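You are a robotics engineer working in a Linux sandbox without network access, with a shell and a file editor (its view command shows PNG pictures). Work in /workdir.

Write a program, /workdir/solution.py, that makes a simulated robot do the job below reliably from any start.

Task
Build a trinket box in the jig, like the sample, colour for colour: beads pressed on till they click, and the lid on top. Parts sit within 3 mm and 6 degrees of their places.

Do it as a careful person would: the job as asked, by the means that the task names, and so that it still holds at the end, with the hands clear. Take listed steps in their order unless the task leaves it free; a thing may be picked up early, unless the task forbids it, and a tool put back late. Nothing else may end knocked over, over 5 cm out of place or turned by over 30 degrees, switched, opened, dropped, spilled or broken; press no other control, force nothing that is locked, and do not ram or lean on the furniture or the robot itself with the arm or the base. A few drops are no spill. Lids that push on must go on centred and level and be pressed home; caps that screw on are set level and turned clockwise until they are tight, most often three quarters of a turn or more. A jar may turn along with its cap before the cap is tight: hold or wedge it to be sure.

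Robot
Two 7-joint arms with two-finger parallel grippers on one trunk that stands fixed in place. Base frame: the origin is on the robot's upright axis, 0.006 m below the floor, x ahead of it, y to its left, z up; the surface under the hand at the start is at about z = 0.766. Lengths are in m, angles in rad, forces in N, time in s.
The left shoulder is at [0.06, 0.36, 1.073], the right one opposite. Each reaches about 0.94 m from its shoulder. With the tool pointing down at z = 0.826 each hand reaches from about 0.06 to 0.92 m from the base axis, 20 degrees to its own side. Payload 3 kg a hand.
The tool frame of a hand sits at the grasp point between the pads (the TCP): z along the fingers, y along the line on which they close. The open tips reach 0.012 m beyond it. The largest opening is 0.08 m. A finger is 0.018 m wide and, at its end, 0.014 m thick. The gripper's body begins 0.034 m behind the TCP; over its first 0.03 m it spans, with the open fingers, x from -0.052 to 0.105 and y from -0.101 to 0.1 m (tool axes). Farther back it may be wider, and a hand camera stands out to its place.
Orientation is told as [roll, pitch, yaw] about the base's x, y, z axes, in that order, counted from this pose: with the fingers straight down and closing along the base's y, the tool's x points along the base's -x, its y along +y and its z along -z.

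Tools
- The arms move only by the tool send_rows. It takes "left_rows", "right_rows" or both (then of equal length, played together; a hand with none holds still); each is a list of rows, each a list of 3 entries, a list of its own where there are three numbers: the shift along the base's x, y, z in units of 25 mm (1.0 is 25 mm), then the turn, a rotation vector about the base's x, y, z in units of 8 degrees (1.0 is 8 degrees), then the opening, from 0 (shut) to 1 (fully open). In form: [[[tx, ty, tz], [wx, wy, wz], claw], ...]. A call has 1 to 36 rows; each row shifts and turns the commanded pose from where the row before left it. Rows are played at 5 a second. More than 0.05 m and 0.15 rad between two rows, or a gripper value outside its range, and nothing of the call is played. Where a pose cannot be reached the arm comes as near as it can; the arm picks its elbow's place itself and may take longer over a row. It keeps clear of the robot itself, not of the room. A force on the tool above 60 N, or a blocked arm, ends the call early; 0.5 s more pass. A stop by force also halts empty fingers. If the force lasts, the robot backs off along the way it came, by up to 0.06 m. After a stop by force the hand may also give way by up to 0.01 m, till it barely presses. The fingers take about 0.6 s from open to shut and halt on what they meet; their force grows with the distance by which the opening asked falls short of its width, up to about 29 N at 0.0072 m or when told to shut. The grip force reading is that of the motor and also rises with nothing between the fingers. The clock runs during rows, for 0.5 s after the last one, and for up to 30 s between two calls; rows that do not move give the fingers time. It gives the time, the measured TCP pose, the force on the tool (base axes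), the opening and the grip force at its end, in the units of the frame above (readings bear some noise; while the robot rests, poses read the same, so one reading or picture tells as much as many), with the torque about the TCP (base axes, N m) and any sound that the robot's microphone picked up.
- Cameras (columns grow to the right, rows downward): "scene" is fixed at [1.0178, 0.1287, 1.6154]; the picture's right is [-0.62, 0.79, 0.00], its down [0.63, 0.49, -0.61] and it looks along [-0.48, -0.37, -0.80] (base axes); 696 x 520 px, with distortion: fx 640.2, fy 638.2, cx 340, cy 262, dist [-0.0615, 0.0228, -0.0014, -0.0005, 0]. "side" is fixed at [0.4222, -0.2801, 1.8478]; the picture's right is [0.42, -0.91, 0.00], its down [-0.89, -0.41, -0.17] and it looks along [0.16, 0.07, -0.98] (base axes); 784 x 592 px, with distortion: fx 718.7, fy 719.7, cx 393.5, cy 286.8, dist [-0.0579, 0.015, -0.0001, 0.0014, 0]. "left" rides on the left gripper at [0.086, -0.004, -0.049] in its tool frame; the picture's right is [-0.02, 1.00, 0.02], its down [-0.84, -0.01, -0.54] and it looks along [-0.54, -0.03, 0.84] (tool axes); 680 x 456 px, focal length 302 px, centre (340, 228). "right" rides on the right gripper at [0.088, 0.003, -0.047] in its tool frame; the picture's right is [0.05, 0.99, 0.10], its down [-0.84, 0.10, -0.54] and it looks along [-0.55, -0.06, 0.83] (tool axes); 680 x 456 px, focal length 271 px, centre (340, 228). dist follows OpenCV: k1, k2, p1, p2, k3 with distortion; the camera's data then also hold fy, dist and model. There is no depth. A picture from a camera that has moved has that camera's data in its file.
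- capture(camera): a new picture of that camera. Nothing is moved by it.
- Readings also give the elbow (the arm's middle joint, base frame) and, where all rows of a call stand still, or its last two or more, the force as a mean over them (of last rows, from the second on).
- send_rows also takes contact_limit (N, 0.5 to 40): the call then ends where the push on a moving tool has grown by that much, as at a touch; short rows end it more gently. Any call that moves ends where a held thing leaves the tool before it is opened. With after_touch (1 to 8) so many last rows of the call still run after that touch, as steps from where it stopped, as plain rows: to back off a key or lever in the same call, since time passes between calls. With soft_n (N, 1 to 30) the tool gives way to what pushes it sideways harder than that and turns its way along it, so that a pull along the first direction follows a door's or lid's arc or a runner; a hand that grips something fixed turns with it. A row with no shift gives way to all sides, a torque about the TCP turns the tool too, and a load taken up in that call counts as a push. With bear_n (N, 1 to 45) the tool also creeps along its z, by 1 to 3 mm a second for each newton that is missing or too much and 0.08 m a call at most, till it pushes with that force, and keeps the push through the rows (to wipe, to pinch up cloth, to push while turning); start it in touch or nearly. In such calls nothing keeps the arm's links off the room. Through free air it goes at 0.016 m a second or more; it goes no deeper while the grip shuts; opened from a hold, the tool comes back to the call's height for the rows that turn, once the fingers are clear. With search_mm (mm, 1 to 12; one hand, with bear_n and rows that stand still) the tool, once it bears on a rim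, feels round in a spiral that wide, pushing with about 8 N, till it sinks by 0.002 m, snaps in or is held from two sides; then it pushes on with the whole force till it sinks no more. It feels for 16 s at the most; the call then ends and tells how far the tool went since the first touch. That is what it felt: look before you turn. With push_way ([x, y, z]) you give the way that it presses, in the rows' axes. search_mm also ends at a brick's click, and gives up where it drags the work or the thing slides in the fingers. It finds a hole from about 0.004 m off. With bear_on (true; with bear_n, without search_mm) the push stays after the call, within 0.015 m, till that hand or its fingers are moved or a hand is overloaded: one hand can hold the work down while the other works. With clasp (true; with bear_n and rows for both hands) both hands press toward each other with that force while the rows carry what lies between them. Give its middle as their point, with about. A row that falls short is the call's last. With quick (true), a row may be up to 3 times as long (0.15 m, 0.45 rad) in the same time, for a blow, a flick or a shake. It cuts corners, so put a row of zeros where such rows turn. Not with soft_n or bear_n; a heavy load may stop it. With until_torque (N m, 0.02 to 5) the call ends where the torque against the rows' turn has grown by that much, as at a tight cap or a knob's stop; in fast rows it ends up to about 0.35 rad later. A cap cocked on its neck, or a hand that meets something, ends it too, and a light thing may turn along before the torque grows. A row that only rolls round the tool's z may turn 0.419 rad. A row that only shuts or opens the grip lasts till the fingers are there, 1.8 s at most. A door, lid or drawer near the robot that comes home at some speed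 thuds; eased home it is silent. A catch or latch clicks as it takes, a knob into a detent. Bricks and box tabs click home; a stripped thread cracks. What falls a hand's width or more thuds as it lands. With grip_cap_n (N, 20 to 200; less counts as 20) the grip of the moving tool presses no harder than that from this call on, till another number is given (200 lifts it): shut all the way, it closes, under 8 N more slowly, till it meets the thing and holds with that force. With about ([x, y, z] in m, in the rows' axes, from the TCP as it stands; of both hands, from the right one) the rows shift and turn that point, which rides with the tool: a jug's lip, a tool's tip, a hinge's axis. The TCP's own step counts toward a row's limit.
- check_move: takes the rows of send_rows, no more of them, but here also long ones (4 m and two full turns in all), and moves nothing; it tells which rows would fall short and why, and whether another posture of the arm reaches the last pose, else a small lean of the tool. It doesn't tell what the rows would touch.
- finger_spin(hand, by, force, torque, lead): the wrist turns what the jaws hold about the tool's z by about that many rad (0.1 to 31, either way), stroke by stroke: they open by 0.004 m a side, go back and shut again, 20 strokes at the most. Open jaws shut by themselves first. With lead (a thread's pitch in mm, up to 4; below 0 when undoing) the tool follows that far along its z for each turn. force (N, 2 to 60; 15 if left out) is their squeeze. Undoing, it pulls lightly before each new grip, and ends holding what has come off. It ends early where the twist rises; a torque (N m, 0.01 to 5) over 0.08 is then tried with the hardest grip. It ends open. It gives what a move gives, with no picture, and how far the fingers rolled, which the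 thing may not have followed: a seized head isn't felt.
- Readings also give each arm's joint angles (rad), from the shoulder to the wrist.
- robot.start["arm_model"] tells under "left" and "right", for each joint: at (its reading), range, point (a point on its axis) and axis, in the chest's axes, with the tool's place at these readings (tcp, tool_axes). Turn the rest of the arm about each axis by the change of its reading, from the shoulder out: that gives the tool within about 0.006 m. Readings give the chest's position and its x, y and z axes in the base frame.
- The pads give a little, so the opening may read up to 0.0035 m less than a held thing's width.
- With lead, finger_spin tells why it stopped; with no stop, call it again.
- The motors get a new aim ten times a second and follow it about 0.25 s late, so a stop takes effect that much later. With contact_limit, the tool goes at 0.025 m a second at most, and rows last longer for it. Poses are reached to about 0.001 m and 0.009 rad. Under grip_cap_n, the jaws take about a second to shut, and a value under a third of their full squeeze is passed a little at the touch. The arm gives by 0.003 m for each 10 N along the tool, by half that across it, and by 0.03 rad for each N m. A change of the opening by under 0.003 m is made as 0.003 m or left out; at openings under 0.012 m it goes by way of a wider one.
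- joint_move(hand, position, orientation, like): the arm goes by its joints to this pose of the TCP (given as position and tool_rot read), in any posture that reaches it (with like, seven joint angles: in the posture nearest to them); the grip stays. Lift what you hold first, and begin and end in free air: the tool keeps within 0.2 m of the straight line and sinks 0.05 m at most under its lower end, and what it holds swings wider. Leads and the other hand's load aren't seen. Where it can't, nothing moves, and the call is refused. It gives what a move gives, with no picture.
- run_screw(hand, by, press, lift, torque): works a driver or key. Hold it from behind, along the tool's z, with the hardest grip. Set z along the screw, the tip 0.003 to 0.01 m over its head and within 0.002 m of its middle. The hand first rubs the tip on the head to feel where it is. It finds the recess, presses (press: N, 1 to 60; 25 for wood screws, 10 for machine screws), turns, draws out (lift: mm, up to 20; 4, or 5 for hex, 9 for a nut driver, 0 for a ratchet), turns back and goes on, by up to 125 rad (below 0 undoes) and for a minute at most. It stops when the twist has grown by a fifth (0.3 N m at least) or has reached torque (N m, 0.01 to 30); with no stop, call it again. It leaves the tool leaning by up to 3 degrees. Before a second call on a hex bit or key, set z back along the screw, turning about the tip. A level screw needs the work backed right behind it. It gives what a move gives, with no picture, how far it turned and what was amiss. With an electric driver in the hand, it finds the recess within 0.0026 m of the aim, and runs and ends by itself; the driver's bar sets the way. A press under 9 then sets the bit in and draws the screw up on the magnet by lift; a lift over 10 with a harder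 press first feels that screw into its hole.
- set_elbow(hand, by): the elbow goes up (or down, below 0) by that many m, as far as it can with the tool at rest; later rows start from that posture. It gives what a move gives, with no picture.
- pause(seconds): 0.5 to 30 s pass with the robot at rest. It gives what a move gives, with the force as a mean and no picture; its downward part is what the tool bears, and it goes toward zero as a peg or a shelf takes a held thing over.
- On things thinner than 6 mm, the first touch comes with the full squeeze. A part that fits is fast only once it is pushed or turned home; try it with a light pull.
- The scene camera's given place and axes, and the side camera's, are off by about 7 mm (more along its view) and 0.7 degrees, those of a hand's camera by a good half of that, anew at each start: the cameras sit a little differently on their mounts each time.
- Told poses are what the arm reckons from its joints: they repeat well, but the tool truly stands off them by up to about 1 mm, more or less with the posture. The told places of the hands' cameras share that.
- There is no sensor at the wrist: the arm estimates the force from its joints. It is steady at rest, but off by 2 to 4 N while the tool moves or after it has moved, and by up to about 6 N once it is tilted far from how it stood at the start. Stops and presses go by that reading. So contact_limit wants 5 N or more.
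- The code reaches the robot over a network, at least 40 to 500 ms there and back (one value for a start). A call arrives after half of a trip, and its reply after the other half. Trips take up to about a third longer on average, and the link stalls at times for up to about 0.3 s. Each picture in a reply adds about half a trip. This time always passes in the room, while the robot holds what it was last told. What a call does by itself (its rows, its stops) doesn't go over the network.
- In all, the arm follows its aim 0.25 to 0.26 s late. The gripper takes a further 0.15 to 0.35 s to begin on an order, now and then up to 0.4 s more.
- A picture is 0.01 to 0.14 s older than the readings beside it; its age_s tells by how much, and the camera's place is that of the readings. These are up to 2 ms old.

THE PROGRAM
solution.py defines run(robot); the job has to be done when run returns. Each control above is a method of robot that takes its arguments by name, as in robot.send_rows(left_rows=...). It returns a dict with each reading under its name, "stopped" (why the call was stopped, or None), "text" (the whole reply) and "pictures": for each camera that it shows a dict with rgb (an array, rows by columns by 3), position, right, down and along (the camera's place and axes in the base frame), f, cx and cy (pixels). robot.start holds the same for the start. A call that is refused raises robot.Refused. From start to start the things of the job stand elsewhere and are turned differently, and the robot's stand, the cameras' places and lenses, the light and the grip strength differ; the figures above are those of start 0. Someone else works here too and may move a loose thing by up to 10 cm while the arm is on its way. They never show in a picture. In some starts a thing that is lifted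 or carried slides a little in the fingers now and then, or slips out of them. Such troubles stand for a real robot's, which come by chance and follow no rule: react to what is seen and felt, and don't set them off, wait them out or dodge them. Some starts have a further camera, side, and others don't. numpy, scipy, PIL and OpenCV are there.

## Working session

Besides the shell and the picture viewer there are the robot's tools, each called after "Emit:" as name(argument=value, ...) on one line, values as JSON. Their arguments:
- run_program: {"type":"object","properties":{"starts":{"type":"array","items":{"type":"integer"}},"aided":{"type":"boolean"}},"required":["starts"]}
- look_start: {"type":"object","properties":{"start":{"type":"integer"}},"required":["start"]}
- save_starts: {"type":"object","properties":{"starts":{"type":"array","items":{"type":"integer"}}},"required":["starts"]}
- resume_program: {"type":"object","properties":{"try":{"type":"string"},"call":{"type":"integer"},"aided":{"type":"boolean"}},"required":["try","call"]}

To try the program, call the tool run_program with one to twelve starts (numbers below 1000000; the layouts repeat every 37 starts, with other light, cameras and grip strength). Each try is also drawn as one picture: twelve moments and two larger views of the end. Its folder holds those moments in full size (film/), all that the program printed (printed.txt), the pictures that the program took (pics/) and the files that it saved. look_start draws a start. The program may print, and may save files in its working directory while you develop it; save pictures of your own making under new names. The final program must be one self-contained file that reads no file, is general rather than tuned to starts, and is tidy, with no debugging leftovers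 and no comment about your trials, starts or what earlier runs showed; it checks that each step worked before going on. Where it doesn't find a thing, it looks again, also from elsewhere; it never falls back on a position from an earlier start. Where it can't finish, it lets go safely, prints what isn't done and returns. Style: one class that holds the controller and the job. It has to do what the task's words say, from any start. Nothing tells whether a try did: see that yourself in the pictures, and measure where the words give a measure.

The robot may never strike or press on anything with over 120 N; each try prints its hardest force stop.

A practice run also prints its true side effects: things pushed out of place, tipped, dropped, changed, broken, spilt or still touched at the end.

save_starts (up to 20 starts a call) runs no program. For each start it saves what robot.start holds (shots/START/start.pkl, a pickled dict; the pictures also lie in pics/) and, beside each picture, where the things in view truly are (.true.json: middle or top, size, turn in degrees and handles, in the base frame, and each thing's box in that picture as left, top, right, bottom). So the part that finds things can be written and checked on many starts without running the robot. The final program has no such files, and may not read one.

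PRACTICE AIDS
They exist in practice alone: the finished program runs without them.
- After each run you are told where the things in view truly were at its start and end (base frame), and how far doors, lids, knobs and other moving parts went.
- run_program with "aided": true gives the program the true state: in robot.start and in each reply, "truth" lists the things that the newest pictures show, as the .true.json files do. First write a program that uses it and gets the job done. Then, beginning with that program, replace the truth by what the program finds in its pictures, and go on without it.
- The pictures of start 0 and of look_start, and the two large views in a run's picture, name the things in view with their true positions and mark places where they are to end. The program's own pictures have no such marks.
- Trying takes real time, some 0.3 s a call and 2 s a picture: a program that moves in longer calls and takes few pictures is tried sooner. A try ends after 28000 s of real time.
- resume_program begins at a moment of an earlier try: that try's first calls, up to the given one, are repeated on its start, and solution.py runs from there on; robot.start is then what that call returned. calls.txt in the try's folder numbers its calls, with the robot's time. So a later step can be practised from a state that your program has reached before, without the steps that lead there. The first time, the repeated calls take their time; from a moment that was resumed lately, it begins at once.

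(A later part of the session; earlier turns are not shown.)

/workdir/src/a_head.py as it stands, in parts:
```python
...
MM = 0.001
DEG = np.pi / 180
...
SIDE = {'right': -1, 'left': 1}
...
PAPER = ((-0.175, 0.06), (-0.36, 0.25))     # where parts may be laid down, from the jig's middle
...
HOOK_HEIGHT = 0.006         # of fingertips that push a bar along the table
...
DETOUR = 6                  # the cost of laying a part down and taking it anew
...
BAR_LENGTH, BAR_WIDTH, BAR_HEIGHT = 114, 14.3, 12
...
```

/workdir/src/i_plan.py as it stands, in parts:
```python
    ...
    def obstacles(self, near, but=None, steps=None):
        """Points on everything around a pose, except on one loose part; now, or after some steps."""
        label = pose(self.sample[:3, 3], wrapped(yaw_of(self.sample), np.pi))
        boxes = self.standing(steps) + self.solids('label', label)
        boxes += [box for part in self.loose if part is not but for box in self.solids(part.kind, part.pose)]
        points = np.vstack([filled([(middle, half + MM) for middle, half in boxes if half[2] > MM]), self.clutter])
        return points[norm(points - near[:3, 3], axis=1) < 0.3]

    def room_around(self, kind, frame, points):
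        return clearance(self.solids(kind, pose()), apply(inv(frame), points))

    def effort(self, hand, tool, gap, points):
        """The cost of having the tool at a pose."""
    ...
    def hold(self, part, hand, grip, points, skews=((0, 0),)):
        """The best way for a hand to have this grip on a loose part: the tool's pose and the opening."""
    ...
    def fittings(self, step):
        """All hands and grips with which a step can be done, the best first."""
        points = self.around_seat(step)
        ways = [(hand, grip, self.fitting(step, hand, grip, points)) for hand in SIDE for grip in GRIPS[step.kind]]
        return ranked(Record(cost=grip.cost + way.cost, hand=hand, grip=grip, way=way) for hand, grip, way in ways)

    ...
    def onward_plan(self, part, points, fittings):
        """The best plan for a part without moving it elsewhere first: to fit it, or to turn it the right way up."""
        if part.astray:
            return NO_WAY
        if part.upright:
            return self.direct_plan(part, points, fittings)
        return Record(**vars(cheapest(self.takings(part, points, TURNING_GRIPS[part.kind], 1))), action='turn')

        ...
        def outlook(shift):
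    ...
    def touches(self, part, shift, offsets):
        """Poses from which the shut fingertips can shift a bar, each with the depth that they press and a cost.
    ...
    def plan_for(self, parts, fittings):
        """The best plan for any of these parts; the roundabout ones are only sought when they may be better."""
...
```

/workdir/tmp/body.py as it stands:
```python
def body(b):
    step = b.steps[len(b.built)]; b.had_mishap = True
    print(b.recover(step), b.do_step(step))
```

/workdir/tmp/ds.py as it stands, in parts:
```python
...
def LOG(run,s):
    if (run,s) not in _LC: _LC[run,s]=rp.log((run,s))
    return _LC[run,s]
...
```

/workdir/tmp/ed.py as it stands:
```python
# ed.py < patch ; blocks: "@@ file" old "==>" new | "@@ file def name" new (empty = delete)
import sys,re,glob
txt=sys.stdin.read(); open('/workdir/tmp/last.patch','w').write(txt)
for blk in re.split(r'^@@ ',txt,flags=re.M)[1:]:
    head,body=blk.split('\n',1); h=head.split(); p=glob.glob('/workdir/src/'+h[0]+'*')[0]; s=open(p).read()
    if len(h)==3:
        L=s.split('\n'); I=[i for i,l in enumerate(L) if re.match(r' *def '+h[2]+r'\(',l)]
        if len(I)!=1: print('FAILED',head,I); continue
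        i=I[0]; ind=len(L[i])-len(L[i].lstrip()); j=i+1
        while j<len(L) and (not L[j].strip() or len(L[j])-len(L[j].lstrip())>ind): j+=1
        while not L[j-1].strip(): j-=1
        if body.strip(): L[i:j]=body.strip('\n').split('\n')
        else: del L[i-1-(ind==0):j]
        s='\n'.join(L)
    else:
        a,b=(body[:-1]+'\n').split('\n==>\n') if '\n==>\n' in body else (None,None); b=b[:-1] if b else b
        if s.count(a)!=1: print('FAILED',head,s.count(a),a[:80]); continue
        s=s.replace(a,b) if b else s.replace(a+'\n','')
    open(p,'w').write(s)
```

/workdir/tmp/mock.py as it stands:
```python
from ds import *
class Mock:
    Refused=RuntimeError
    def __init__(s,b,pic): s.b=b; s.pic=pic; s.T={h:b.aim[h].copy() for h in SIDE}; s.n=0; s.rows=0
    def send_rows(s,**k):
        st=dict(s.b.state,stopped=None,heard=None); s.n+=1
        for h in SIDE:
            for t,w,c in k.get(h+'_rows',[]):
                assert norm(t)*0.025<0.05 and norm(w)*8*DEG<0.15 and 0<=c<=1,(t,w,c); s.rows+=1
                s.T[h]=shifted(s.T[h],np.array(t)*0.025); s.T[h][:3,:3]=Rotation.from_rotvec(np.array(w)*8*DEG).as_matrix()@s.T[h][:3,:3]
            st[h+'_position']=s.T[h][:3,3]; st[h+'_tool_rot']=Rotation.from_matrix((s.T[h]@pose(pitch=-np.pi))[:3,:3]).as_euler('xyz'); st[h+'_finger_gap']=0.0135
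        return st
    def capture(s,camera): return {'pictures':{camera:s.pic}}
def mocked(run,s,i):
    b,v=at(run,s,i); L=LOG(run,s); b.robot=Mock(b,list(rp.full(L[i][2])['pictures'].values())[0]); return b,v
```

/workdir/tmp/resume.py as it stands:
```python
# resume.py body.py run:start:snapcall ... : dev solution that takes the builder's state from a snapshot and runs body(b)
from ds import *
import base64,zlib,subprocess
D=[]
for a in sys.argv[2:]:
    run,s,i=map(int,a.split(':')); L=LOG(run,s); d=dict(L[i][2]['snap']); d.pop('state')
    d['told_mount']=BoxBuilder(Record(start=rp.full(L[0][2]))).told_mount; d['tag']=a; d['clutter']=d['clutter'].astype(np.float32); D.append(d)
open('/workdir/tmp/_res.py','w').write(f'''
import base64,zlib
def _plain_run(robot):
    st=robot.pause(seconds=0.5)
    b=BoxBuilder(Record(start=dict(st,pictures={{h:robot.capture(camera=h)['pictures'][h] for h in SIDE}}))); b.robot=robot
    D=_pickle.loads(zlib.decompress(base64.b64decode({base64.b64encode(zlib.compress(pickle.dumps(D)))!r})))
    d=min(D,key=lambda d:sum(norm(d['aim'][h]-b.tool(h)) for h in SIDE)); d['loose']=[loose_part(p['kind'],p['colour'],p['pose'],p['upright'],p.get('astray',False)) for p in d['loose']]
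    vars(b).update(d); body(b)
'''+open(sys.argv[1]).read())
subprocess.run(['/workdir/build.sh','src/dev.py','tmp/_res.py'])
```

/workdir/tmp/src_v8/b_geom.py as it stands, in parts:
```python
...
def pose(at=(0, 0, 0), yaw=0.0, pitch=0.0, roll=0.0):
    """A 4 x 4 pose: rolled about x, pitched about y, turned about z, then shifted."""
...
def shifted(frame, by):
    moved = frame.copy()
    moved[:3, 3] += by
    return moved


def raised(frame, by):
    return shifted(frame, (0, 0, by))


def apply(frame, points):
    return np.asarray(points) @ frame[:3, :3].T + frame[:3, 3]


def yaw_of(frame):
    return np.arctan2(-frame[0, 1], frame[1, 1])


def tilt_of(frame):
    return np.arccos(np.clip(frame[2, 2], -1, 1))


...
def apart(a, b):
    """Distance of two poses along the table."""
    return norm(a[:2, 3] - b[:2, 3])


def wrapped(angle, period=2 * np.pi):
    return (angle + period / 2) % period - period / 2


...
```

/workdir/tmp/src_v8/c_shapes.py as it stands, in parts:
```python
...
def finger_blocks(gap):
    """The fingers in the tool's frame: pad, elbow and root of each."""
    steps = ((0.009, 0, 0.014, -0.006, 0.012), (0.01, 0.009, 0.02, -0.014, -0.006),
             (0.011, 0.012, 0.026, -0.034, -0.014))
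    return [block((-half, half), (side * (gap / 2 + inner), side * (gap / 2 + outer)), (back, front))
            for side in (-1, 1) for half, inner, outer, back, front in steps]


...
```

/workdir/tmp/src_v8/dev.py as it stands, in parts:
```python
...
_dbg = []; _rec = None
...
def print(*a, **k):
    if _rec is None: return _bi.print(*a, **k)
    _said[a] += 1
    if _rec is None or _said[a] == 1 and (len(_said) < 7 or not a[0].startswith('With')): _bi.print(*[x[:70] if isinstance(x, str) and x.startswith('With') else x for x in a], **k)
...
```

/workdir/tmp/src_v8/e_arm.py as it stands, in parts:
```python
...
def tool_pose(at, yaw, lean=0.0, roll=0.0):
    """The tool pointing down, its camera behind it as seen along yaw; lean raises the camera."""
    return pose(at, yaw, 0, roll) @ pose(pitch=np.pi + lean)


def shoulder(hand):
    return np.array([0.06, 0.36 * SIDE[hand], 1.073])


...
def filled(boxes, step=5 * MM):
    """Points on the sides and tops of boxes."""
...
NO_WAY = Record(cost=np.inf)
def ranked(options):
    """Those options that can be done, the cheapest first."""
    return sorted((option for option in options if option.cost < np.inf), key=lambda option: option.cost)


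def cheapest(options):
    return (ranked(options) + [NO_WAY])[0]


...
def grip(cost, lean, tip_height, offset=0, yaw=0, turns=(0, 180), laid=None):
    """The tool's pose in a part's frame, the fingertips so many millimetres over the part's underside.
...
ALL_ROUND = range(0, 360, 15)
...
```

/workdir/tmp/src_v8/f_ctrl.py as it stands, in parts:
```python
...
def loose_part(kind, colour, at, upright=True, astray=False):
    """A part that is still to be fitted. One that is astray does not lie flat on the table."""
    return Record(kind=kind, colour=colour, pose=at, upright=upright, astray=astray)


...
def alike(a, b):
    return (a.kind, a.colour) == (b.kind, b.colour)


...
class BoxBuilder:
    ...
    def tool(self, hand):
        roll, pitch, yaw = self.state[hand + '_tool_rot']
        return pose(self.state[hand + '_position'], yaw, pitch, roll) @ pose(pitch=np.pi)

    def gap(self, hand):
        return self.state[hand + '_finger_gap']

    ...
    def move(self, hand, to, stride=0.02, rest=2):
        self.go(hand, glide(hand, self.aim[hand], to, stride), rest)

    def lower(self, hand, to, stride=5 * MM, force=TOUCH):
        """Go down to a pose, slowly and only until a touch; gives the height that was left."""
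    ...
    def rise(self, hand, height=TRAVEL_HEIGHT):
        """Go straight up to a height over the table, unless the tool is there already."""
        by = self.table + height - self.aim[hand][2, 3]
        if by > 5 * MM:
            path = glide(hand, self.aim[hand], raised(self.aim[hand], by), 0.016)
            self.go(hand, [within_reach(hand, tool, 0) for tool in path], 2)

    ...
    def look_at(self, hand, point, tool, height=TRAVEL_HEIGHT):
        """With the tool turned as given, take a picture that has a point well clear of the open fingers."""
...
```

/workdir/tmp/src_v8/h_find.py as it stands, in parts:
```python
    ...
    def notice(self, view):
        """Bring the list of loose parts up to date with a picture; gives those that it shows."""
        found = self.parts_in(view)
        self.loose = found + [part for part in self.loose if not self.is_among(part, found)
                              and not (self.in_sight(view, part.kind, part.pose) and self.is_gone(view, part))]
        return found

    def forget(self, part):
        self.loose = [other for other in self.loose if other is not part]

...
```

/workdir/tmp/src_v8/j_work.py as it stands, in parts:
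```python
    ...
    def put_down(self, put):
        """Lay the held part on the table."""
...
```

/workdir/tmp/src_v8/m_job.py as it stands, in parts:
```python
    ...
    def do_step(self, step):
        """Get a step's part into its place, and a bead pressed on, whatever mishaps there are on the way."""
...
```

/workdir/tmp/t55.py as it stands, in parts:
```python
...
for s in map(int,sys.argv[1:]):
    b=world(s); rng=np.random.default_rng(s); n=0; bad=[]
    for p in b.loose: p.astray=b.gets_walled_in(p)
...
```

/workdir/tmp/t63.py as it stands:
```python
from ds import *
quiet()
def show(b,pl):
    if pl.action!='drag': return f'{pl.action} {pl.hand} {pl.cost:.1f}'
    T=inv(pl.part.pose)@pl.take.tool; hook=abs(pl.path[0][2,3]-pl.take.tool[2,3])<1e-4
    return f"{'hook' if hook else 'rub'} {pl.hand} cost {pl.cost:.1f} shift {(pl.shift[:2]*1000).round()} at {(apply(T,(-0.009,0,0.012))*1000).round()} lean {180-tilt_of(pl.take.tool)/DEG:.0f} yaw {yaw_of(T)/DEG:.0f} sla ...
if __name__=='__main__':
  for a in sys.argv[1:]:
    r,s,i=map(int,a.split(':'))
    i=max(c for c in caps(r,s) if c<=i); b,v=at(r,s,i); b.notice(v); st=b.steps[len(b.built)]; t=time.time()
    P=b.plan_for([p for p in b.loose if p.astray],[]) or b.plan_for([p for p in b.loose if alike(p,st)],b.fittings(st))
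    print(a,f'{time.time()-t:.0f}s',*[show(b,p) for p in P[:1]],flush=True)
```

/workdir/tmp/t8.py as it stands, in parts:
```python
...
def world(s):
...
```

```bash
cd /workdir/tmp; cat > body61.py <<'E'
def body(b):
    hand='right'; b.claw[hand]=0.0
    b.rise(hand)
    part=min([p for p in b.loose if p.colour=='green'],key=lambda p:p.pose[1,3])
    def truth():
        T=[t for t in b.state.get('truth',[]) if 'green drilled' in t['name'] and t['centre'][1]<-0.3][0]
        return pose((*T['centre'][:2],b.table),T['yaw']*DEG),T['tilt']
    sg=1
    for lean,yaw,mode in [(0,0,'l'),(12,0,'l'),(28,0,'l'),(34,0,'l'),(40,0,'l'),(45,0,'l'),(50,0,'l'),(56,0,'l'),(12,90,'c'),(28,90,'c'),(40,90,'c'),(12,90,'h'),(50,90,'h'),(12,0,'h'),(40,15,'h'),(28,105,'h')]:
        sg=-sg
        shift=sg*0.025*part.pose[:3,0 if mode=='l' else 1]
        if mode=='h' and yaw in (90,105) and lean>20: shift=0.025*part.pose[:3,1]*np.sign(part.pose[1,1])
        pts=b.obstacles(part.pose,part); C=[]
        for T,depth,c in b.touches(part,shift,(0,)):
            if (depth==0)!=(mode=='h'): continue
            L=inv(part.pose)@T
            if abs(wrapped(yaw_of(L)/DEG-yaw,180))>1: continue
            if mode=='h':
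                if abs(180-tilt_of(L)/DEG-lean)>1: continue
            else: T=part.pose@tool_pose(apply(L,(-0.009,0,0.012)),yaw_of(L)+np.pi,lean*DEG)@pose((0.009 if lean else 0,0,-0.012))
            C.append((b.effort(hand,T,0,pts),T,depth))
        c,T,depth=min(C,key=lambda x:x[0])
        if c==np.inf: _bi.print(lean,yaw,mode,'no'); continue
        b.move(hand,raised(T,0.04)); left=b.lower(hand,T); A,_=truth()
        b.move(hand,raised(T,-depth),0.005,rest=1); z=(b.tool(hand)-T)[2,3]; f=b.state[hand+'_ft_force'][2]
        b.move(hand,shifted(raised(T,-depth),shift),0.005,rest=1)
        b.move(hand,raised(b.aim[hand],0.04)); B,tilt=truth()
        part.pose=shifted(part.pose,(B-A)[:3,3])@pose(yaw=yaw_of(B)-yaw_of(A))
        _bi.print(lean,yaw,mode,'left %.1f z %.1f f %.1f'%(left*1000,z*1000,f),'moved %.0f of 25'%((B-A)[:3,3]@shift/0.025*1000),'dyaw %.0f'%((yaw_of(B)-yaw_of(A))/DEG),tilt)
E
sed -i "s/^    sg=1$/    sg=1; b.travel(hand,tool_pose(part.pose[:3,3]+(0,0,0.09),yaw_of(part.pose)))/" body61.py; python3 resume.py body61.py 29:161:174
```

```text
(no output)
```

Emit:
resume_program(try="029_start161", call=174, aided=true)

```text
start 161: the program ran to its end; ended at 567 s after 60 calls; force stops 0; side effects: none; picture: runs/032_start161/film.png
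truly, at the start (base frame, m): purple drilled bar middle [0.798, -0.317, 0.775], turned -151.0 degrees; purple drilled bar middle [0.821, -0.37, 0.775], turned -133.0 degrees; plain drilled bar middle [0.814, -0.017, 0.775], turned 86.0 degrees; plain drilled bar middle [0.81, 0.097, 0.775], turned -1.0 degrees; green drilled bar middle [0.724, -0.043, 0.775], turned -63.0 degrees; green drilled bar middle [0.744, -0.478, 0.775], turned -154.0 degrees; pink drilled bar middle [0.706, 0.048, 0.775], turned -19.0 degrees; pink drilled bar middle [0.796, -0.244, 0.775], turned 175.0 degrees; knobbed stick lid middle [0.672, -0.336, 0.784], turned -105.0 degrees; corner bead middle [0.682, -0.204, 0.778], turned -89.0 degrees; corner bead middle [0.674, -0.026, 0.778], turned -128.0 degrees; corner bead middle [0.644, -0.098, 0.778], turned -136.0 degrees; corner bead middle [0.709, -0.234, 0.778], turned -44.0 degrees; sample trinket box middle [0.807, 0.185, 0.815], turned -81.0 degrees; dowelled stick floor middle [0.824, -0.168, 0.806], turned -93.0 degrees
truly, at the end (base frame, m): purple drilled bar middle [0.778, -0.167, 0.792], turned -93.0 degrees; purple drilled bar middle [0.868, -0.17, 0.792], turned -93.0 degrees; plain drilled bar middle [0.877, -0.041, 0.775], turned 86.0 degrees; plain drilled bar middle [0.821, -0.214, 0.804], turned -2.0 degrees; green drilled bar middle [0.724, -0.043, 0.775], turned -63.0 degrees; green drilled bar middle [0.726, -0.457, 0.775], turned -144.0 degrees; pink drilled bar middle [0.706, 0.048, 0.775], turned -19.0 degrees; pink drilled bar middle [0.796, -0.244, 0.775], turned 175.0 degrees; knobbed stick lid middle [0.672, -0.336, 0.784], turned -105.0 degrees; corner bead middle [0.682, -0.204, 0.778], turned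 -89.0 degrees; corner bead middle [0.674, -0.026, 0.778], turned -128.0 degrees; corner bead middle [0.644, -0.098, 0.778], turned -136.0 degrees; corner bead middle [0.709, -0.234, 0.778], turned -44.0 degrees; wood chip middle [1.004, -0.558, 0.848], turned -118.0 degrees; dowelled stick floor middle [0.823, -0.169, 0.806], turned -93.0 degrees; green turf mat middle [1.123, -0.531, 0.843], turned -93.0 degrees
0 0 l left 0.6 z 0.5 f 10.9 moved 25 of 25 dyaw 0 0
12 0 l left 0.6 z 0.6 f 9.8 moved 25 of 25 dyaw 0 0
28 0 l left 0.6 z 0.5 f 8.5 moved 25 of 25 dyaw 0 0
34 0 l left 0.6 z 0.6 f 12.5 moved 24 of 25 dyaw 0 0
40 0 l no
45 0 l no
50 0 l no
56 0 l no
12 90 c left 0.4 z 0.3 f 9.5 moved 24 of 25 dyaw 4 0
28 90 c left 0.6 z 0.4 f 11.9 moved 23 of 25 dyaw 0 0
40 90 c left 0.5 z 0.5 f 10.2 moved 11 of 25 dyaw 0 0
12 90 h left -0.2 z 0.0 f 2.6 moved 22 of 25 dyaw 0 0
50 90 h no
12 0 h left -0.4 z -0.2 f 2.9 moved 21 of 25 dyaw 0 0
40 15 h left 0.4 z 0.4 f 2.2 moved 22 of 25 dyaw 5 0
28 105 h left 0.7 z 0.7 f 2.2 moved 18 of 25 dyaw 1 0
real 95 cpu 1
```

```bash
cd /workdir; python3 tmp/ed.py <<'E'
@@ i_ def touches
    def touches(self, part, points, offsets=(0, -25, 25, -45, 45)):
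        """All ways to put the shut fingertips on a bar's top (side 0) or to hook them behind a side, the best first.

        Steeply leaning fingertips have little hold on the top, and askew ones turn the bar that they hook.
        """
        top = (BAR_HEIGHT if part.upright else BAR_WIDTH) * self.scale
        fingers, ways = filled(finger_blocks(0), 2 * MM), []
        for lean, yaw, side in product((12, 24, 33, 40, 46, 52), np.arange(0, 360, 7.5), (0, -1, 1)):
            tool = tool_pose((0, 0, HOOK_HEIGHT if side else top), yaw * DEG, lean * DEG) @ pose((0.009, 0, -0.012))
            _, aside, up = apply(tool, fingers).T
            back = side * ((side * aside[up < top + 2 * MM]).max() + 9 * MM)
            cost = 0.03 * lean + (0.1 * abs(wrapped(yaw, 90)) if side else 1 + 0.8 * max(0, lean - 33))
            for offset, hand in product(offsets, SIDE):
                start = part.pose @ shifted(tool, (offset * self.scale, -back, 0))
                ways.append(Record(cost=cost + 0.1 * abs(offset - offsets[0]) + self.effort(hand, start, 0, points),
                                   hand=hand, tool=start, side=side))
        return ranked(ways)
@@ i_ def stroke
    def stroke(self, part, points, touches, shift, least_cost=0):
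        """The best touch and path that move a bar by a shift. Its top is rubbed on the trailing half, lest it tip."""
        best, across = NO_WAY, shift @ part.pose[:3, 1] / norm(shift)
        for touch in touches:
            cost = least_cost + touch.cost
            if cost >= best.cost or touch.side and touch.side * across < 0.85:
                continue
            start = touch.tool if touch.side else shifted(touch.tool, -3 * MM * across * part.pose[:3, 1])
            path = [shifted(raised(start, 0 if touch.side else -4 * MM), share * shift) for share in (0, 0.5, 1)]
            for tool in path[::-1]:
                cost += self.effort(touch.hand, tool, 0, points) if cost < best.cost else 0
            best = cheapest([best, Record(cost=cost, action='drag', part=part, hand=touch.hand,
                                          take=Record(tool=start, opening=0), path=path, shift=shift)])
        return best
@@ i_
        for option in ranked(outlook(length * pose(yaw=yaw_of(part.pose) + way * DEG)[:3, 0])
                             for way, length in product(range(0, 360, 20), (0.025, 0.05, 0.08, 0.115)))[:8]:
            if option.cost + 2 < best.cost:
                best = cheapest([best, self.stroke(part, tall, option.shift, option.cost)])
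==>
        touches = self.touches(part, tall)
        for option in ranked(outlook(length * pose(yaw=yaw_of(part.pose) + way * DEG)[:3, 0])
                             for way, length in product(range(0, 360, 20), (0.025, 0.05, 0.08, 0.115))):
            if touches and option.cost + touches[0].cost + 1 < best.cost:
                best = cheapest([best, self.stroke(part, tall, touches, option.shift, option.cost)])
@@ i_
            return Record(cost=1.5 * DETOUR + onward
==>
            return Record(cost=1.4 * DETOUR + onward
@@ j_
        plan = self.stroke(bar, self.obstacles(seat, bar), down, offsets=np.copysign((16, 8, 26, 0), bar.pose[2, 0]))
==>
        points = self.obstacles(seat, bar)
        plan = self.stroke(bar, points, self.touches(bar, points, np.copysign((16, 8, 26, 0), bar.pose[2, 0])), down)
E
./build.sh src/dev.py; cd tmp; python3 t63.py 29:161:171 29:161:187 29:159:195 29:154:154 29:157:189 & python3 t63.py  29:158:111 29:165:246 24:83:192 25:91:260 29:161:139; wait
```

```text
29:161:171 2s rub right cost 28.1 shift [-67.  44.] at [-0. -3. 11.] lean 40 yaw 82 slack 7
29:158:111 6s rub left cost 10.2 shift [-11.  22.] at [-0. -3. 12.] lean 12 yaw 180 slack 59
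29:161:187 2s rub right cost 33.7 shift [-30.  40.] at [ 0. -2. 11.] lean 40 yaw 82 slack 2
29:159:195 1s
29:165:246 7s hook left cost 9.2 shift [-22. -12.] at [  0. -10.   6.] lean 12 yaw 90 slack 88
29:154:154 5s rub right cost 10.4 shift [-9. 23.] at [ 0. -3. 12.] lean 12 yaw 90 slack 17
24:83:192 7s rub left cost 10.2 shift [-15. -20.] at [ 0. -3. 11.] lean 12 yaw 52 slack 15
29:157:189 7s rub left cost 10.2 shift [-15. -20.] at [-0. -3. 11.] lean 12 yaw 52 slack 15
25:91:260 2s rub right cost 11.7 shift [-11. -49.] at [ 0. -3. 12.] lean 24 yaw 45 slack 28
29:161:139 5s rub left cost 11.5 shift [-80.   1.] at [-0.  0. 11.] lean 24 yaw -120 slack 17
```

```bash
cd /workdir/tmp; cat > body62.py <<'E'
def body(b):
    print(str(b.do_step(b.steps[len(b.built)])))
E
python3 resume.py body62.py 29:161:174
```

```text
(no output)
```

Emit:
resume_program(try="029_start161", call=174, aided=true)

```text
start 161: the program ran to its end; ended at 553 s after 48 calls; force stops 0; side effects: none; picture: runs/033_start161/film.png
truly, at the start (base frame, m): purple drilled bar middle [0.798, -0.317, 0.775], turned -151.0 degrees; purple drilled bar middle [0.821, -0.37, 0.775], turned -133.0 degrees; plain drilled bar middle [0.814, -0.017, 0.775], turned 86.0 degrees; plain drilled bar middle [0.81, 0.097, 0.775], turned -1.0 degrees; green drilled bar middle [0.724, -0.043, 0.775], turned -63.0 degrees; green drilled bar middle [0.744, -0.478, 0.775], turned -154.0 degrees; pink drilled bar middle [0.706, 0.048, 0.775], turned -19.0 degrees; pink drilled bar middle [0.796, -0.244, 0.775], turned 175.0 degrees; knobbed stick lid middle [0.672, -0.336, 0.784], turned -105.0 degrees; corner bead middle [0.682, -0.204, 0.778], turned -89.0 degrees; corner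 bead middle [0.674, -0.026, 0.778], turned -128.0 degrees; corner bead middle [0.644, -0.098, 0.778], turned -136.0 degrees; corner bead middle [0.709, -0.234, 0.778], turned -44.0 degrees; sample trinket box middle [0.807, 0.185, 0.815], turned -81.0 degrees; dowelled stick floor middle [0.824, -0.168, 0.806], turned -93.0 degrees
truly, at the end (base frame, m): purple drilled bar middle [0.778, -0.167, 0.792], turned -93.0 degrees; purple drilled bar middle [0.868, -0.17, 0.792], turned -92.0 degrees; plain drilled bar middle [0.825, -0.123, 0.804], turned -2.0 degrees; plain drilled bar middle [0.821, -0.214, 0.804], turned -2.0 degrees; green drilled bar middle [0.724, -0.043, 0.775], turned -63.0 degrees; green drilled bar middle [0.744, -0.478, 0.775], turned -154.0 degrees; pink drilled bar middle [0.706, 0.048, 0.775], turned -19.0 degrees; pink drilled bar middle [0.796, -0.244, 0.775], turned 175.0 degrees; knobbed stick lid middle [0.672, -0.336, 0.784], turned -105.0 degrees; corner bead middle [0.682, -0.204, 0.778], turned -89.0 degrees; corner bead middle [0.674, -0.026, 0.778], turned -128.0 degrees; corner bead middle [0.644, -0.098, 0.778], turned -136.0 degrees; corner bead middle [0.709, -0.234, 0.778], turned -44.0 degrees; dowelled stick floor middle [0.823, -0.169, 0.806], turned -92.0 degrees; pen stand with a star middle [1.007, -0.19, 0.811], turned -86.0 degrees; braided stick pot middle [1.093, -0.137, 0.889], turned -52.0 degrees
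With the plain bar: something was in the way to the bar.
True
real 105 cpu 16
```

```bash
cd /workdir; ./build.sh src/dev.py; cut -c1-130 runs/033_start161/dbg.txt | head -24; cd tmp; python3 tt.py 33 161 "plain drilled" $(seq -s, 4 30) | grep -v capt | cut -c1-140
```

```text
[6] plan 3 plain bar lay right (20, 7.5, 8, 0) 22.4 [0.8772, -0.0407] True False False
[8] aim off [1.0, -0.8, 0.3] [0.2, 0.1, 0.2]
[11] MISHAP something was in the way to the bar
[16] aim off [0.0, 0.8, 1.1] [0.0, 0.2, -0.0]
[17] plan 3 plain bar drag right False 27.8 [0.878, -0.0409] True False False
[22] stroke [0.8, 0.7, 4.1] [1.8, 1.1, 7.4]
[23] stroke [1.0, -0.1, 4.1] [2.3, -2.2, 6.8]
[24] stroke [1.6, -0.3, 4.3] [2.8, -1.8, 5.1]
[27] aim off [0.6, 1.2, -0.0] [0.1, 0.1, 0.1]
[28] plan 3 plain bar fit right (20, 2, 30, 0) 4.3 [0.8127, 0.0033] True False False
[33] gap 0.0124 tool err [-0.6797, 0.2079, 0.0237]
[35] in hand 0.9 [0.48, -0.58, 0.11] [0.05, -0.75, -0.18]
[38] in hand 0.94 [0.07, -0.11, 0.07] [0.0, 0.38, 0.12]
[38] floor 0.79 [0.1, -0.07, -0.17] 0.14
[40] in hand 0.96 [0.08, -0.01, 0.11] [-0.0, 0.27, 0.03]
[40] floor 0.79 [0.05, -0.08, 0.11] 0.01
[40] hover off [-0.2, -0.21, -0.59]
[43] in hand 0.96 [0.03, -0.01, 0.08] [-0.0, 0.15, 0.04]
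[43] entered 0.3 [-0.1, -0.4, 2.2] False
[44] lowered 3.2 0.003 [-0.8, 0.6, 3.0] False
[48] floor 0.73 [0.17, -0.44, 0.08] 0.14
[48] seated 0.95 [0.3, 0.1, 0.0] 0.3
4 send [0.8762, -0.0391, 0.9048] 0.08 None ((0.877, -0.041, 0.775), 86.0, 0) ((0.821, -0.214, 0.804), -2.0, 0)
5 send [0.8406, -0.0198, 0.9048] 0.08 None
7 send [0.8763, -0.0478, 0.9054] 0.0212 None
8 send [0.8777, -0.0495, 0.8822] 0.0212 None
9 send [0.8763, -0.0484, 0.8222] 0.0212 None
11 send [0.8765, -0.0479, 0.7986] 0.0212 None ((0.878, -0.041, 0.775), 86.0, 1)
12 send [0.8765, -0.0478, 0.7986] 0.0212 None ((0.878, -0.041, 0.775), 86.0, 0)
13 send [0.8768, -0.0485, 0.9059] 0.0212 None
14 send [0.7926, -0.0515, 0.9704] 0.08 None
16 send [0.8408, -0.019, 0.906] 0.08 None
18 send [0.8795, -0.0406, 0.8859] 0.0 None
19 send [0.8801, -0.0407, 0.8263] 0.0 None
21 send [0.8793, -0.0408, 0.7966] 0.0 None
22 send [0.8806, -0.0402, 0.7963] 0.0 None ((0.879, -0.04, 0.775), 86.0, 0)
23 send [0.8474, -0.0189, 0.7963] 0.0 None ((0.846, -0.019, 0.775), 86.0, 0)
24 send [0.8146, 0.0029, 0.7965] 0.0 None ((0.813, 0.003, 0.775), 86.0, 0)
25 send [0.8136, 0.0035, 0.9048] 0.0 None
26 send [0.796, -0.0323, 0.9047] 0.08 None
27 send [0.7953, -0.0339, 0.9049] 0.08 None
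29 send [0.8107, -0.0265, 0.8761] 0.0272 None
30 send [0.8105, -0.0262, 0.816] 0.0272 None
```

```bash
cd /workdir; python3 tmp/ed.py <<'E'
@@ i_
        best, spot = NO_WAY, grip.tool[:3, 3]
==>
        best, spot = NO_WAY, apply(grip.tool, (0, 0, 0.01))
@@ e_
SKEWS = {'bar': [(0, 0), (-15, 0), (15, 0), (0, -20), (0, 20), (-30, 0), (30, 0)],
         'bead': [(0, 0), (0, -20), (0, 20)], 'lid': [(0, 0)]}
==>
SKEWS = {'bar': [(0, 0), (-15, 0), (15, 0), (0, -16), (0, 16), (-30, 0), (30, 0), (-45, 0), (45, 0)],
         'bead': [(0, 0), (0, -16), (0, 16)], 'lid': [(0, 0)]}
E
cd tmp; cat > body63.py <<'E'
def body(b):
    hand='right'; b.claw[hand]=0.0
    b.rise(hand)
    def truth(kind,near):
        T=[t for t in b.state.get('truth',[]) if {'bar':'green drilled','bead':'corner bead'}[kind] in t['name']]
        T=min(T,key=lambda t:norm(np.array(t['centre'])[:2]-near[:2,3])); return T['centre'],T['yaw'],T['tilt']
    at={'bar':pose((0.744,-0.478,0)),'bead':pose((0.644,-0.098,0))}
    for kind,lean,tip,off,skew in [('bar',0,7.5,8,(0,16)),('bar',20,7.5,8,(0,-16)),('bar',40,7.5,8,(0,16)),('bar',40,2,30,(45,0)),('bar',40,2,45,(-45,0)),('bar',20,7.5,8,(45,0)),('bar',40,7.5,45,(-30,0)),('bar',0,2,8,(-45,0)),('bead',0,7.5,0,(0,16)),('bead',20,7.5,0,(0,-16))]:
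        try:
            part=min([p for p in b.loose if p.kind==kind],key=lambda p:apart(p.pose,at[kind]))
            view=b.look_at(hand,part.pose[:3,3],tool_pose(part.pose[:3,3],yaw_of(b.aim[hand])+np.pi,12*DEG)); b.notice(view)
            part=min([p for p in b.loose if p.kind==kind],key=lambda p:apart(p.pose,at[kind]))
            pts=b.obstacles(part.pose,part); g=grip(0,lean,tip,off,turns=(0,180) if kind=='bar' else ALL_ROUND)
            take=b.hold(part,hand,g,pts,[skew])
            if take is NO_WAY: _bi.print(kind,lean,tip,off,skew,'no'); continue
            keep=part.pose.copy()
            b.take(Record(hand=hand,part=part,take=take,grip=g,action='lay'))
            _bi.print(kind,lean,tip,off,skew,'open %.1f gap %.1f'%(take.opening*1000,b.gap(hand)*1000),_dbg[-1][6:],truth(kind,keep)[2])
            b.put_down(Record(part=raised(pose(take.part[:3,3],yaw_of(take.part)),b.table-take.part[2,3]),opening=0.03))
        except Mishap as m:
            _bi.print(kind,lean,tip,off,skew,'MISHAP',str(m)[:60]); b.held=None; b.rise(hand)
E
python3 resume.py body63.py 29:161:174
```

```text
(no output)
```

Emit:
resume_program(try="029_start161", call=174, aided=true)

```text
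start 161: the program ran to its end; ended at 720 s after 115 calls; force stops 1, the hardest at 60 N; side effects: none; picture: runs/034_start161/film.png
truly, at the start (base frame, m): purple drilled bar middle [0.798, -0.317, 0.775], turned -151.0 degrees; purple drilled bar middle [0.821, -0.37, 0.775], turned -133.0 degrees; plain drilled bar middle [0.814, -0.017, 0.775], turned 86.0 degrees; plain drilled bar middle [0.81, 0.097, 0.775], turned -1.0 degrees; green drilled bar middle [0.724, -0.043, 0.775], turned -63.0 degrees; green drilled bar middle [0.744, -0.478, 0.775], turned -154.0 degrees; pink drilled bar middle [0.706, 0.048, 0.775], turned -19.0 degrees; pink drilled bar middle [0.796, -0.244, 0.775], turned 175.0 degrees; knobbed stick lid middle [0.672, -0.336, 0.784], turned -105.0 degrees; corner bead middle [0.682, -0.204, 0.778], turned -89.0 degrees; corner bead middle [0.674, -0.026, 0.778], turned -128.0 degrees; corner bead middle [0.644, -0.098, 0.778], turned -136.0 degrees; corner bead middle [0.709, -0.234, 0.778], turned -44.0 degrees; sample trinket box middle [0.807, 0.185, 0.815], turned -81.0 degrees; dowelled stick floor middle [0.824, -0.168, 0.806], turned -93.0 degrees
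truly, at the end (base frame, m): purple drilled bar middle [0.778, -0.167, 0.792], turned -93.0 degrees; purple drilled bar middle [0.868, -0.17, 0.792], turned -93.0 degrees; plain drilled bar middle [0.877, -0.041, 0.775], turned 86.0 degrees; plain drilled bar middle [0.821, -0.214, 0.804], turned -2.0 degrees; green drilled bar middle [0.724, -0.043, 0.775], turned -63.0 degrees; green drilled bar middle [0.761, -0.496, 0.775], turned -147.0 degrees; pink drilled bar middle [0.706, 0.048, 0.775], turned -19.0 degrees; pink drilled bar middle [0.796, -0.244, 0.775], turned 175.0 degrees; knobbed stick lid middle [0.672, -0.336, 0.784], turned -105.0 degrees; corner bead middle [0.682, -0.204, 0.778], turned -89.0 degrees; corner bead middle [0.674, -0.026, 0.778], turned -128.0 degrees; corner bead middle [0.643, -0.099, 0.778], turned -141.0 degrees; corner bead middle [0.709, -0.234, 0.778], turned -44.0 degrees; dowelled stick floor middle [0.823, -0.169, 0.806], turned -93.0 degrees; sample trinket box middle [0.807, 0.185, 0.815], turned -81.0 degrees; pen stand with a star middle [1.007, -0.19, 0.811], turned -86.0 degrees
bar 0 7.5 8 (0, 16) open 24.8 gap 12.4 n hand 0.78 [0.48, 0.69, 0.59] [-0.11, 0.21, 0.73] 5
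bar 20 7.5 8 (0, -16) open 24.8 gap 12.0 n hand 0.93 [0.27, -0.09, 2.61] [1.05, 1.57, -1.68] 9
bar 40 7.5 8 (0, 16) no
bar 40 2 30 (45, 0) open 53.1 gap 12.4 n hand 0.92 [-9.04, -0.95, -0.09] [0.2, -0.31, 1.45] 1
bar 40 2 45 (-45, 0) no
bar 20 7.5 8 (45, 0) open 53.1 gap 12.0 n hand 0.92 [3.6, -0.89, 0.09] [0.09, -1.19, 0.32] 0
bar 40 7.5 45 (-30, 0) MISHAP the fingers missed the bar
bar 0 2 8 (-45, 0) open 53.1 gap 12.4 n hand 0.89 [2.17, 0.02, 0.08] [-0.02, -0.51, 0.38] 0
bead 0 7.5 0 (0, 16) open 23.8 gap 15.0 n hand 0.87 [1.29, -0.64, -0.04] [0.0, 0.0, 0.0] 3
bead 20 7.5 0 (0, -16) open 27.8 gap 15.6 in hand 0.8 [0.52, 0.19, 0.03] [0.0, -0.0, 0.0] 1
real 228 cpu 19
```

```bash
cd /workdir; ./build.sh src/dev.py; cd tmp; cat > t65.py <<'E'
from ds import *
L=LOG(34,161)
k=[i for i,l in enumerate(L) if l[2].get('stopped') and 'contact' not in str(l[2]['stopped']) and 'touch' not in str(l[2]['stopped'])]
print([(i,L[i][2]['stopped'][:150]) for i in k])
for i in range(k[0]-4,k[0]+4):
    o=L[i][2]
    if L[i][0]!='capture': print(i,len(L[i][1].get('right_rows',[])),o['right_position'],np.degrees(o['right_tool_rot']).round(),o['right_ft_force'],o['right_finger_gap'],np.round(o['right_joint angles'],1),[(t['centre'],t['yaw'],t['tilt']) for t in o['truth'] if 'green dr' in t['name'] and t['centre'][1]<-.3])
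E
python3 t65.py | cut -c1-260; grep -n "gap" ../runs/034_start161/dbg.txt
```

```text
[(71, 'stopped in row 1 (right hand): the force on the tool passed its limit at 60 N (the readings are from after the stop); the commanded pose is now the me'), (113, "stopped in row 10 (right hand): the force on the tool changed by as much as was asked; the c
67 13 [0.7343, -0.4503, 0.8816] [ 0. 40. 88.] [0.9, 2.3, 1.7] 0.0408 [ 0.   0.7 -0.   1.6 -0.8  1.1 -1. ] [([0.752, -0.491, 0.775], -63.0, 0)]
68 15 [0.7341, -0.451, 0.8222] [ 0. 40. 88.] [-1.0, 1.7, 1.5] 0.0408 [ 0.   0.8 -0.   1.6 -0.8  1.  -1. ] [([0.752, -0.491, 0.775], -63.0, 0)]
70 9 [0.7341, -0.4504, 0.7919] [ 0. 40. 88.] [0.0, -0.3, 1.0] 0.0408 [ 0.   0.9 -0.   1.6 -0.9  1.  -0.9] [([0.752, -0.491, 0.775], -63.0, 0)]
71 3 [0.7341, -0.4508, 0.7921] [ 0. 40. 88.] [-0.7, 1.1, 0.7] 0.0 [ 0.   0.9 -0.   1.6 -0.9  1.  -0.9] [([0.756, -0.498, 0.775], -89.0, 0)]
72 3 [0.7344, -0.4508, 0.793] [ 0. 40. 88.] [-0.7, 0.8, 0.5] 0.0416 [ 0.   0.9 -0.   1.6 -0.9  1.  -0.9] [([0.767, -0.499, 0.775], -102.0, 0)]
73 11 [0.7338, -0.4506, 0.9066] [ 0. 40. 88.] [-0.5, 0.5, -2.0] 0.0416 [ 0.   0.6 -0.   1.6 -0.8  1.1 -1. ] [([0.767, -0.499, 0.775], -102.0, 0)]
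74 30 [0.7367, -0.5164, 0.904] [  0.  12. -92.] [0.1, 0.5, -0.1] 0.08 [-0.2  0.7 -0.1  1.5  0.3  1.   1.1] [([0.767, -0.499, 0.775], -102.0, 0)]
3:[11] gap 0.0124 tool err [-0.1182, 0.3932, 1.2883]
6:[25] gap 0.012 tool err [-0.3476, -0.4041, 1.5943]
10:[41] gap 0.0124 tool err [0.2272, 0.922, 0.2581]
13:[57] gap 0.012 tool err [-0.7009, -0.5365, -0.5201]
17:[71] gap 0.0 tool err [-0.0215, -0.546, -0.1653]
20:[80] gap 0.0124 tool err [-0.1555, 0.0541, 0.0151]
23:[94] gap 0.0152 tool err [-0.5808, -0.9059, 1.5673]
29:[108] gap 0.0156 tool err [0.2041, -0.2452, 0.6765]
```

```bash
cd /workdir; python3 tmp/ed.py <<'E'
@@ i_
        best, spot = NO_WAY, apply(grip.tool, (0, 0, 0.01))
        for (yaw, roll), turn in product(np.radians(skews), np.radians(grip.turns)):
            tool = part.pose @ pose(yaw=turn) @ pose(spot, yaw, 0, roll) @ shifted(grip.tool, -spot)
==>
        best, spot = NO_WAY, np.r_[grip.tool[:2, 3], 9 * MM]
        for (yaw, roll), turn in product(np.radians(skews), np.radians(grip.turns)):
            frame = part.pose @ pose(yaw=turn)
            tool = frame @ pose(spot, yaw, 0, roll) @ shifted(grip.tool, -spot)
@@ i_
            if least >= best.cost or yaw and self.room_around(part.kind, tool @ inv(grip.tool), points) < 2 * MM:
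==>
            if least >= best.cost or yaw and not self.can_swing(frame, spot, yaw, points):
@@ i_
    def hold(self, part, hand, grip, points, skews=((0, 0),)):
==>
    def can_swing(self, bar, spot, yaw, points):
        """Whether a bar has room to swing into line with fingers that close askew; its end would slip from them."""
        rooms = (self.room_around('bar', bar @ pose(spot, share * yaw) @ pose(-spot), points) for share in (1, 0.5))
        return abs(spot[0]) + 0.018 * abs(yaw) < 0.05 and min(rooms) > 2 * MM

    def hold(self, part, hand, grip, points, skews=((0, 0),)):
E
./build.sh src/dev.py; cd tmp; time sh allplan.sh
```

```text
0 | 16s | 1s | 3:drag c11 l[-114, 12]
3 | 7s | 0s | 1:lay r30 c14
4 | 9s | 4s | 1:lay r38 c11 | 2:lay l0 c8 | 3:lay l20 c10
5 | 18s | 4s | 1:drag c15 l[-47, 18]
6 | 15s | 6s | 5:drag c11 l[8, 24]
8 | 12s | 0s | 7:lay r38 c11
9 | 20s | 7s | 0:lay l0 c9 | 1:lay r45 c12 | 5:drag c10 l[-15, -20]
10 | 27s | 18s | 3:drag c10 r[-11, 22]
11 | 13s | 1s | early lay | 0:drag c28 r[-12, 22] | 1:lay l30 c14 | 4:lay r-15 c8 | 5:lay r20 c13 | 7:drag c9 r[-15, -20]
12 | 14s | 1s | 3:drag c13 r[-78, 17]
13 | 10s | 1s | 1:lay r0 c8 | 3:lay r20 c12 | 7:drag c11 r[-41, -29]
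15 | 10s | 4s | 3:lay r-15 c10
16 | 15s | 7s | 7:drag c11 l[-67, -44]
17 | 20s | 3s | 2:lay r-15 c9 | 3:drag c13 l[-114, -12] | 5:lay l0 c7 | 7:drag c9 l[-22, -12]
18 | 28s | 12s | 1:drag c11 l[-80, -1] | 3:lay r0 c13
19 | 17s | 5s | 5:drag c13 r[-14, -21] | 7:lay l38 c13
20 | 9s | 1s | 5:lay l0 c8 | 6:lay r0 c11 | 7:lay r20 c12
21 | 5s | 2s | 1:lay r-15 c10
23 | 13s | 1s | 5:drag c10 l[-19, -17]
24 | 5s | 2s | 7:lay l38 c11
real	2m57.054s
user	4m38.402s
sys	0m1.413s
```

```bash
cd /workdir/tmp; sed 's/range(6 if st.kind==.lid. else 2)/range(8 if st.kind!="bead" else 4)/; s/default_rng(s)/default_rng(s+100)/' t55.py > t66.py; (time timeout 560 python3 t66.py 4 6 9 > a.txt) 2>&1 | grep real & timeout 560 python3 t66.py 11 13 17 > b.txt; wait; cat a.txt b.txt
```

```text
real	2m34.898s
4 | 0.8 | 88 | 0
6 | 0.78 | 88 | 0
9 | 0.78 | 88 | 0
11 | 0.83 | 88 | 0
13 | 0.82 | 88 | 7 | 2:bar [ 42. 189.] 89 ['drag28'] | 2:bar [ 52. 154.] 89 ['drag33'] | 2:bar [ 68. 156.] 89 [] | 2:bar [ 41. 177.] 89 ['drag28'] | 2:bar [ 77. 177.] 89 [] | 2:bar [ 72. 148.] 89 [] | 2:bar [ 59. 197.] 89 ['drag62', 'drag35']
17 | 0.83 | 88 | 3 | 0:bar [ 107. -113.] -22 ['drag38'] | 0:bar [133. -96.] -22 [] | 0:bar [ 121. -114.] -22 ['drag52']
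```

```bash
cd /workdir/tmp; cat > t67.py <<'E'
from t8 import *
from t63 import show
for s,i,x,y,a in [(13,2,42,189,89),(13,2,52,154,89),(13,2,41,177,89),(13,2,59,197,89),(13,2,68,156,89),(17,0,107,-113,-22),(17,0,121,-114,-22),(17,0,133,-96,-22)][int(sys.argv[1])::2]:
    b=world(s); st=b.steps[i]
    for k in range(i): b.forget([p for p in b.loose if alike(p,b.steps[k])][0]); b.built.append(b.steps[k])
    T=b.jig@pose((x*MM,y*MM,0),a*DEG); C=sorted([p for p in b.loose if alike(p,st)],key=lambda p:abs(wrapped(yaw_of(p.pose)-yaw_of(T),np.pi))); part=C[0]; part.pose=T
    F=b.fittings(st); print(s,x,y)
    for k in range(4):
        P=b.plan_for([part],F)
        if not P: print('   none'); break
        pl=P[0]; print('  ',show(b,pl))
        if pl.action=='fit': break
        part.pose=pl.put.part if pl.action=='lay' else shifted(part.pose,pl.shift)
E
python3 t67.py 0 > a.txt & python3 t67.py 1 > b.txt; wait; cat a.txt b.txt
```

```text
13 42 189
   hook left cost 28.6 shift [22. 11.] at [-0. 19.  6.] lean 52 yaw 112 slack 20
   none
13 41 177
   hook right cost 27.6 shift [ 21. -14.] at [-23.  18.   6.] lean 52 yaw 75 slack 19
   none
13 68 156
   none
17 121 -114
   hook right cost 54.4 shift [-6. 24.] at [-44. -25.   6.] lean 40 yaw -142 slack 11
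   none
13 52 154
   hook right cost 32.7 shift [ 21. -14.] at [-0. 16.  6.] lean 52 yaw 82 slack 16
   none
13 59 197
   rub right cost 62.1 shift [-21.  14.] at [-42.  -3.  11.] lean 52 yaw 90 slack 1
   hook right cost 30.8 shift [ 21. -14.] at [-42.  21.   6.] lean 33 yaw 98 slack 16
   rub right cost 62.1 shift [-21.  14.] at [-42.  -3.  11.] lean 52 yaw 90 slack 1
   hook right cost 30.8 shift [ 21. -14.] at [-42.  21.   6.] lean 33 yaw 98 slack 16
17 107 -113
   hook right cost 38.7 shift [-6. 24.] at [-44. -18.   6.] lean 52 yaw -105 slack 11
   none
17 133 -96
   none
```

```bash
cd /workdir; python3 tmp/ed.py <<'E'
@@ i_
            too_far = after.min() < PAPER[0][0] or after.max() > max(before.max(), 0.085)
            if too_far or min(rooms) < min(rooms[0] - MM, 0.011):
                return NO_WAY
            moved = loose_part(part.kind, part.colour, shifted(part.pose, shift), part.upright)
            onward = min(self.onward_plan(moved, later, fittings[:8]).cost,
                         3 * DETOUR - 100 * self.room_around(part.kind, raised(moved.pose, 0.05), later))
==>
            moved = loose_part(part.kind, part.colour, shifted(part.pose, shift), part.upright)
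            nearer = overreach(part.pose) - overreach(moved.pose)
            too_far = after.min() < PAPER[0][0] or after.max() > max(before.max(), 0.085) or nearer < -8 * MM
            if too_far or min(rooms) < min(rooms[0] - MM, 0.011):
                return NO_WAY
            onward = min(self.onward_plan(moved, later, fittings[:8]).cost,
                         3 * DETOUR - 100 * (nearer + self.room_around(part.kind, raised(moved.pose, 0.05), later)))
@@ e_
def posture(hand, tool):
==>
def overreach(frame):
    """How far a place lies beyond the easy reach of both hands."""
    return max(0, min(norm(frame[:3, 3] - shoulder(hand)) for hand in SIDE) - EASY_REACH)


def posture(hand, tool):
@@ a_
TWIST_RANGE = 
==>
EASY_REACH = 0.89           # shoulder to a thing that can be taken from several sides
TWIST_RANGE = 
E
./build.sh src/dev.py; cd tmp; python3 t67.py 0 > a.txt & python3 t67.py 1 > b.txt; wait; cat a.txt b.txt
```

```text
13 42 189
   rub left cost 32.6 shift [-45. -22.] at [-0. -3. 11.] lean 40 yaw 98 slack 4
   lay right 11.8
   fit right 0.5
13 41 177
   rub right cost 28.7 shift [-10. -23.] at [-42.  -1.  11.] lean 33 yaw 90 slack 6
   lay right 16.8
   fit right 0.5
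13 68 156
   none
17 121 -114
   hook right cost 54.5 shift [-6. 24.] at [-44. -25.   6.] lean 40 yaw -142 slack 11
   none
13 52 154
   rub right cost 34.4 shift [-10. -23.] at [-42.  -1.  11.] lean 33 yaw 82 slack 1
   lay right 17.6
   fit right 0.8
13 59 197
   rub right cost 59.8 shift [-21.  14.] at [-42.  -3.  11.] lean 52 yaw 90 slack 1
   rub left cost 35.6 shift [-10. -23.] at [-23.  -1.  11.] lean 40 yaw 98 slack 9
   lay right 18.4
   fit right 0.5
17 107 -113
   hook right cost 38.9 shift [-6. 24.] at [-44. -18.   6.] lean 52 yaw -105 slack 11
   none
17 133 -96
   none
```

```bash
cd /workdir; ./build.sh src/dev.py; grep -c "def body" solution.py
```

```text
0
```

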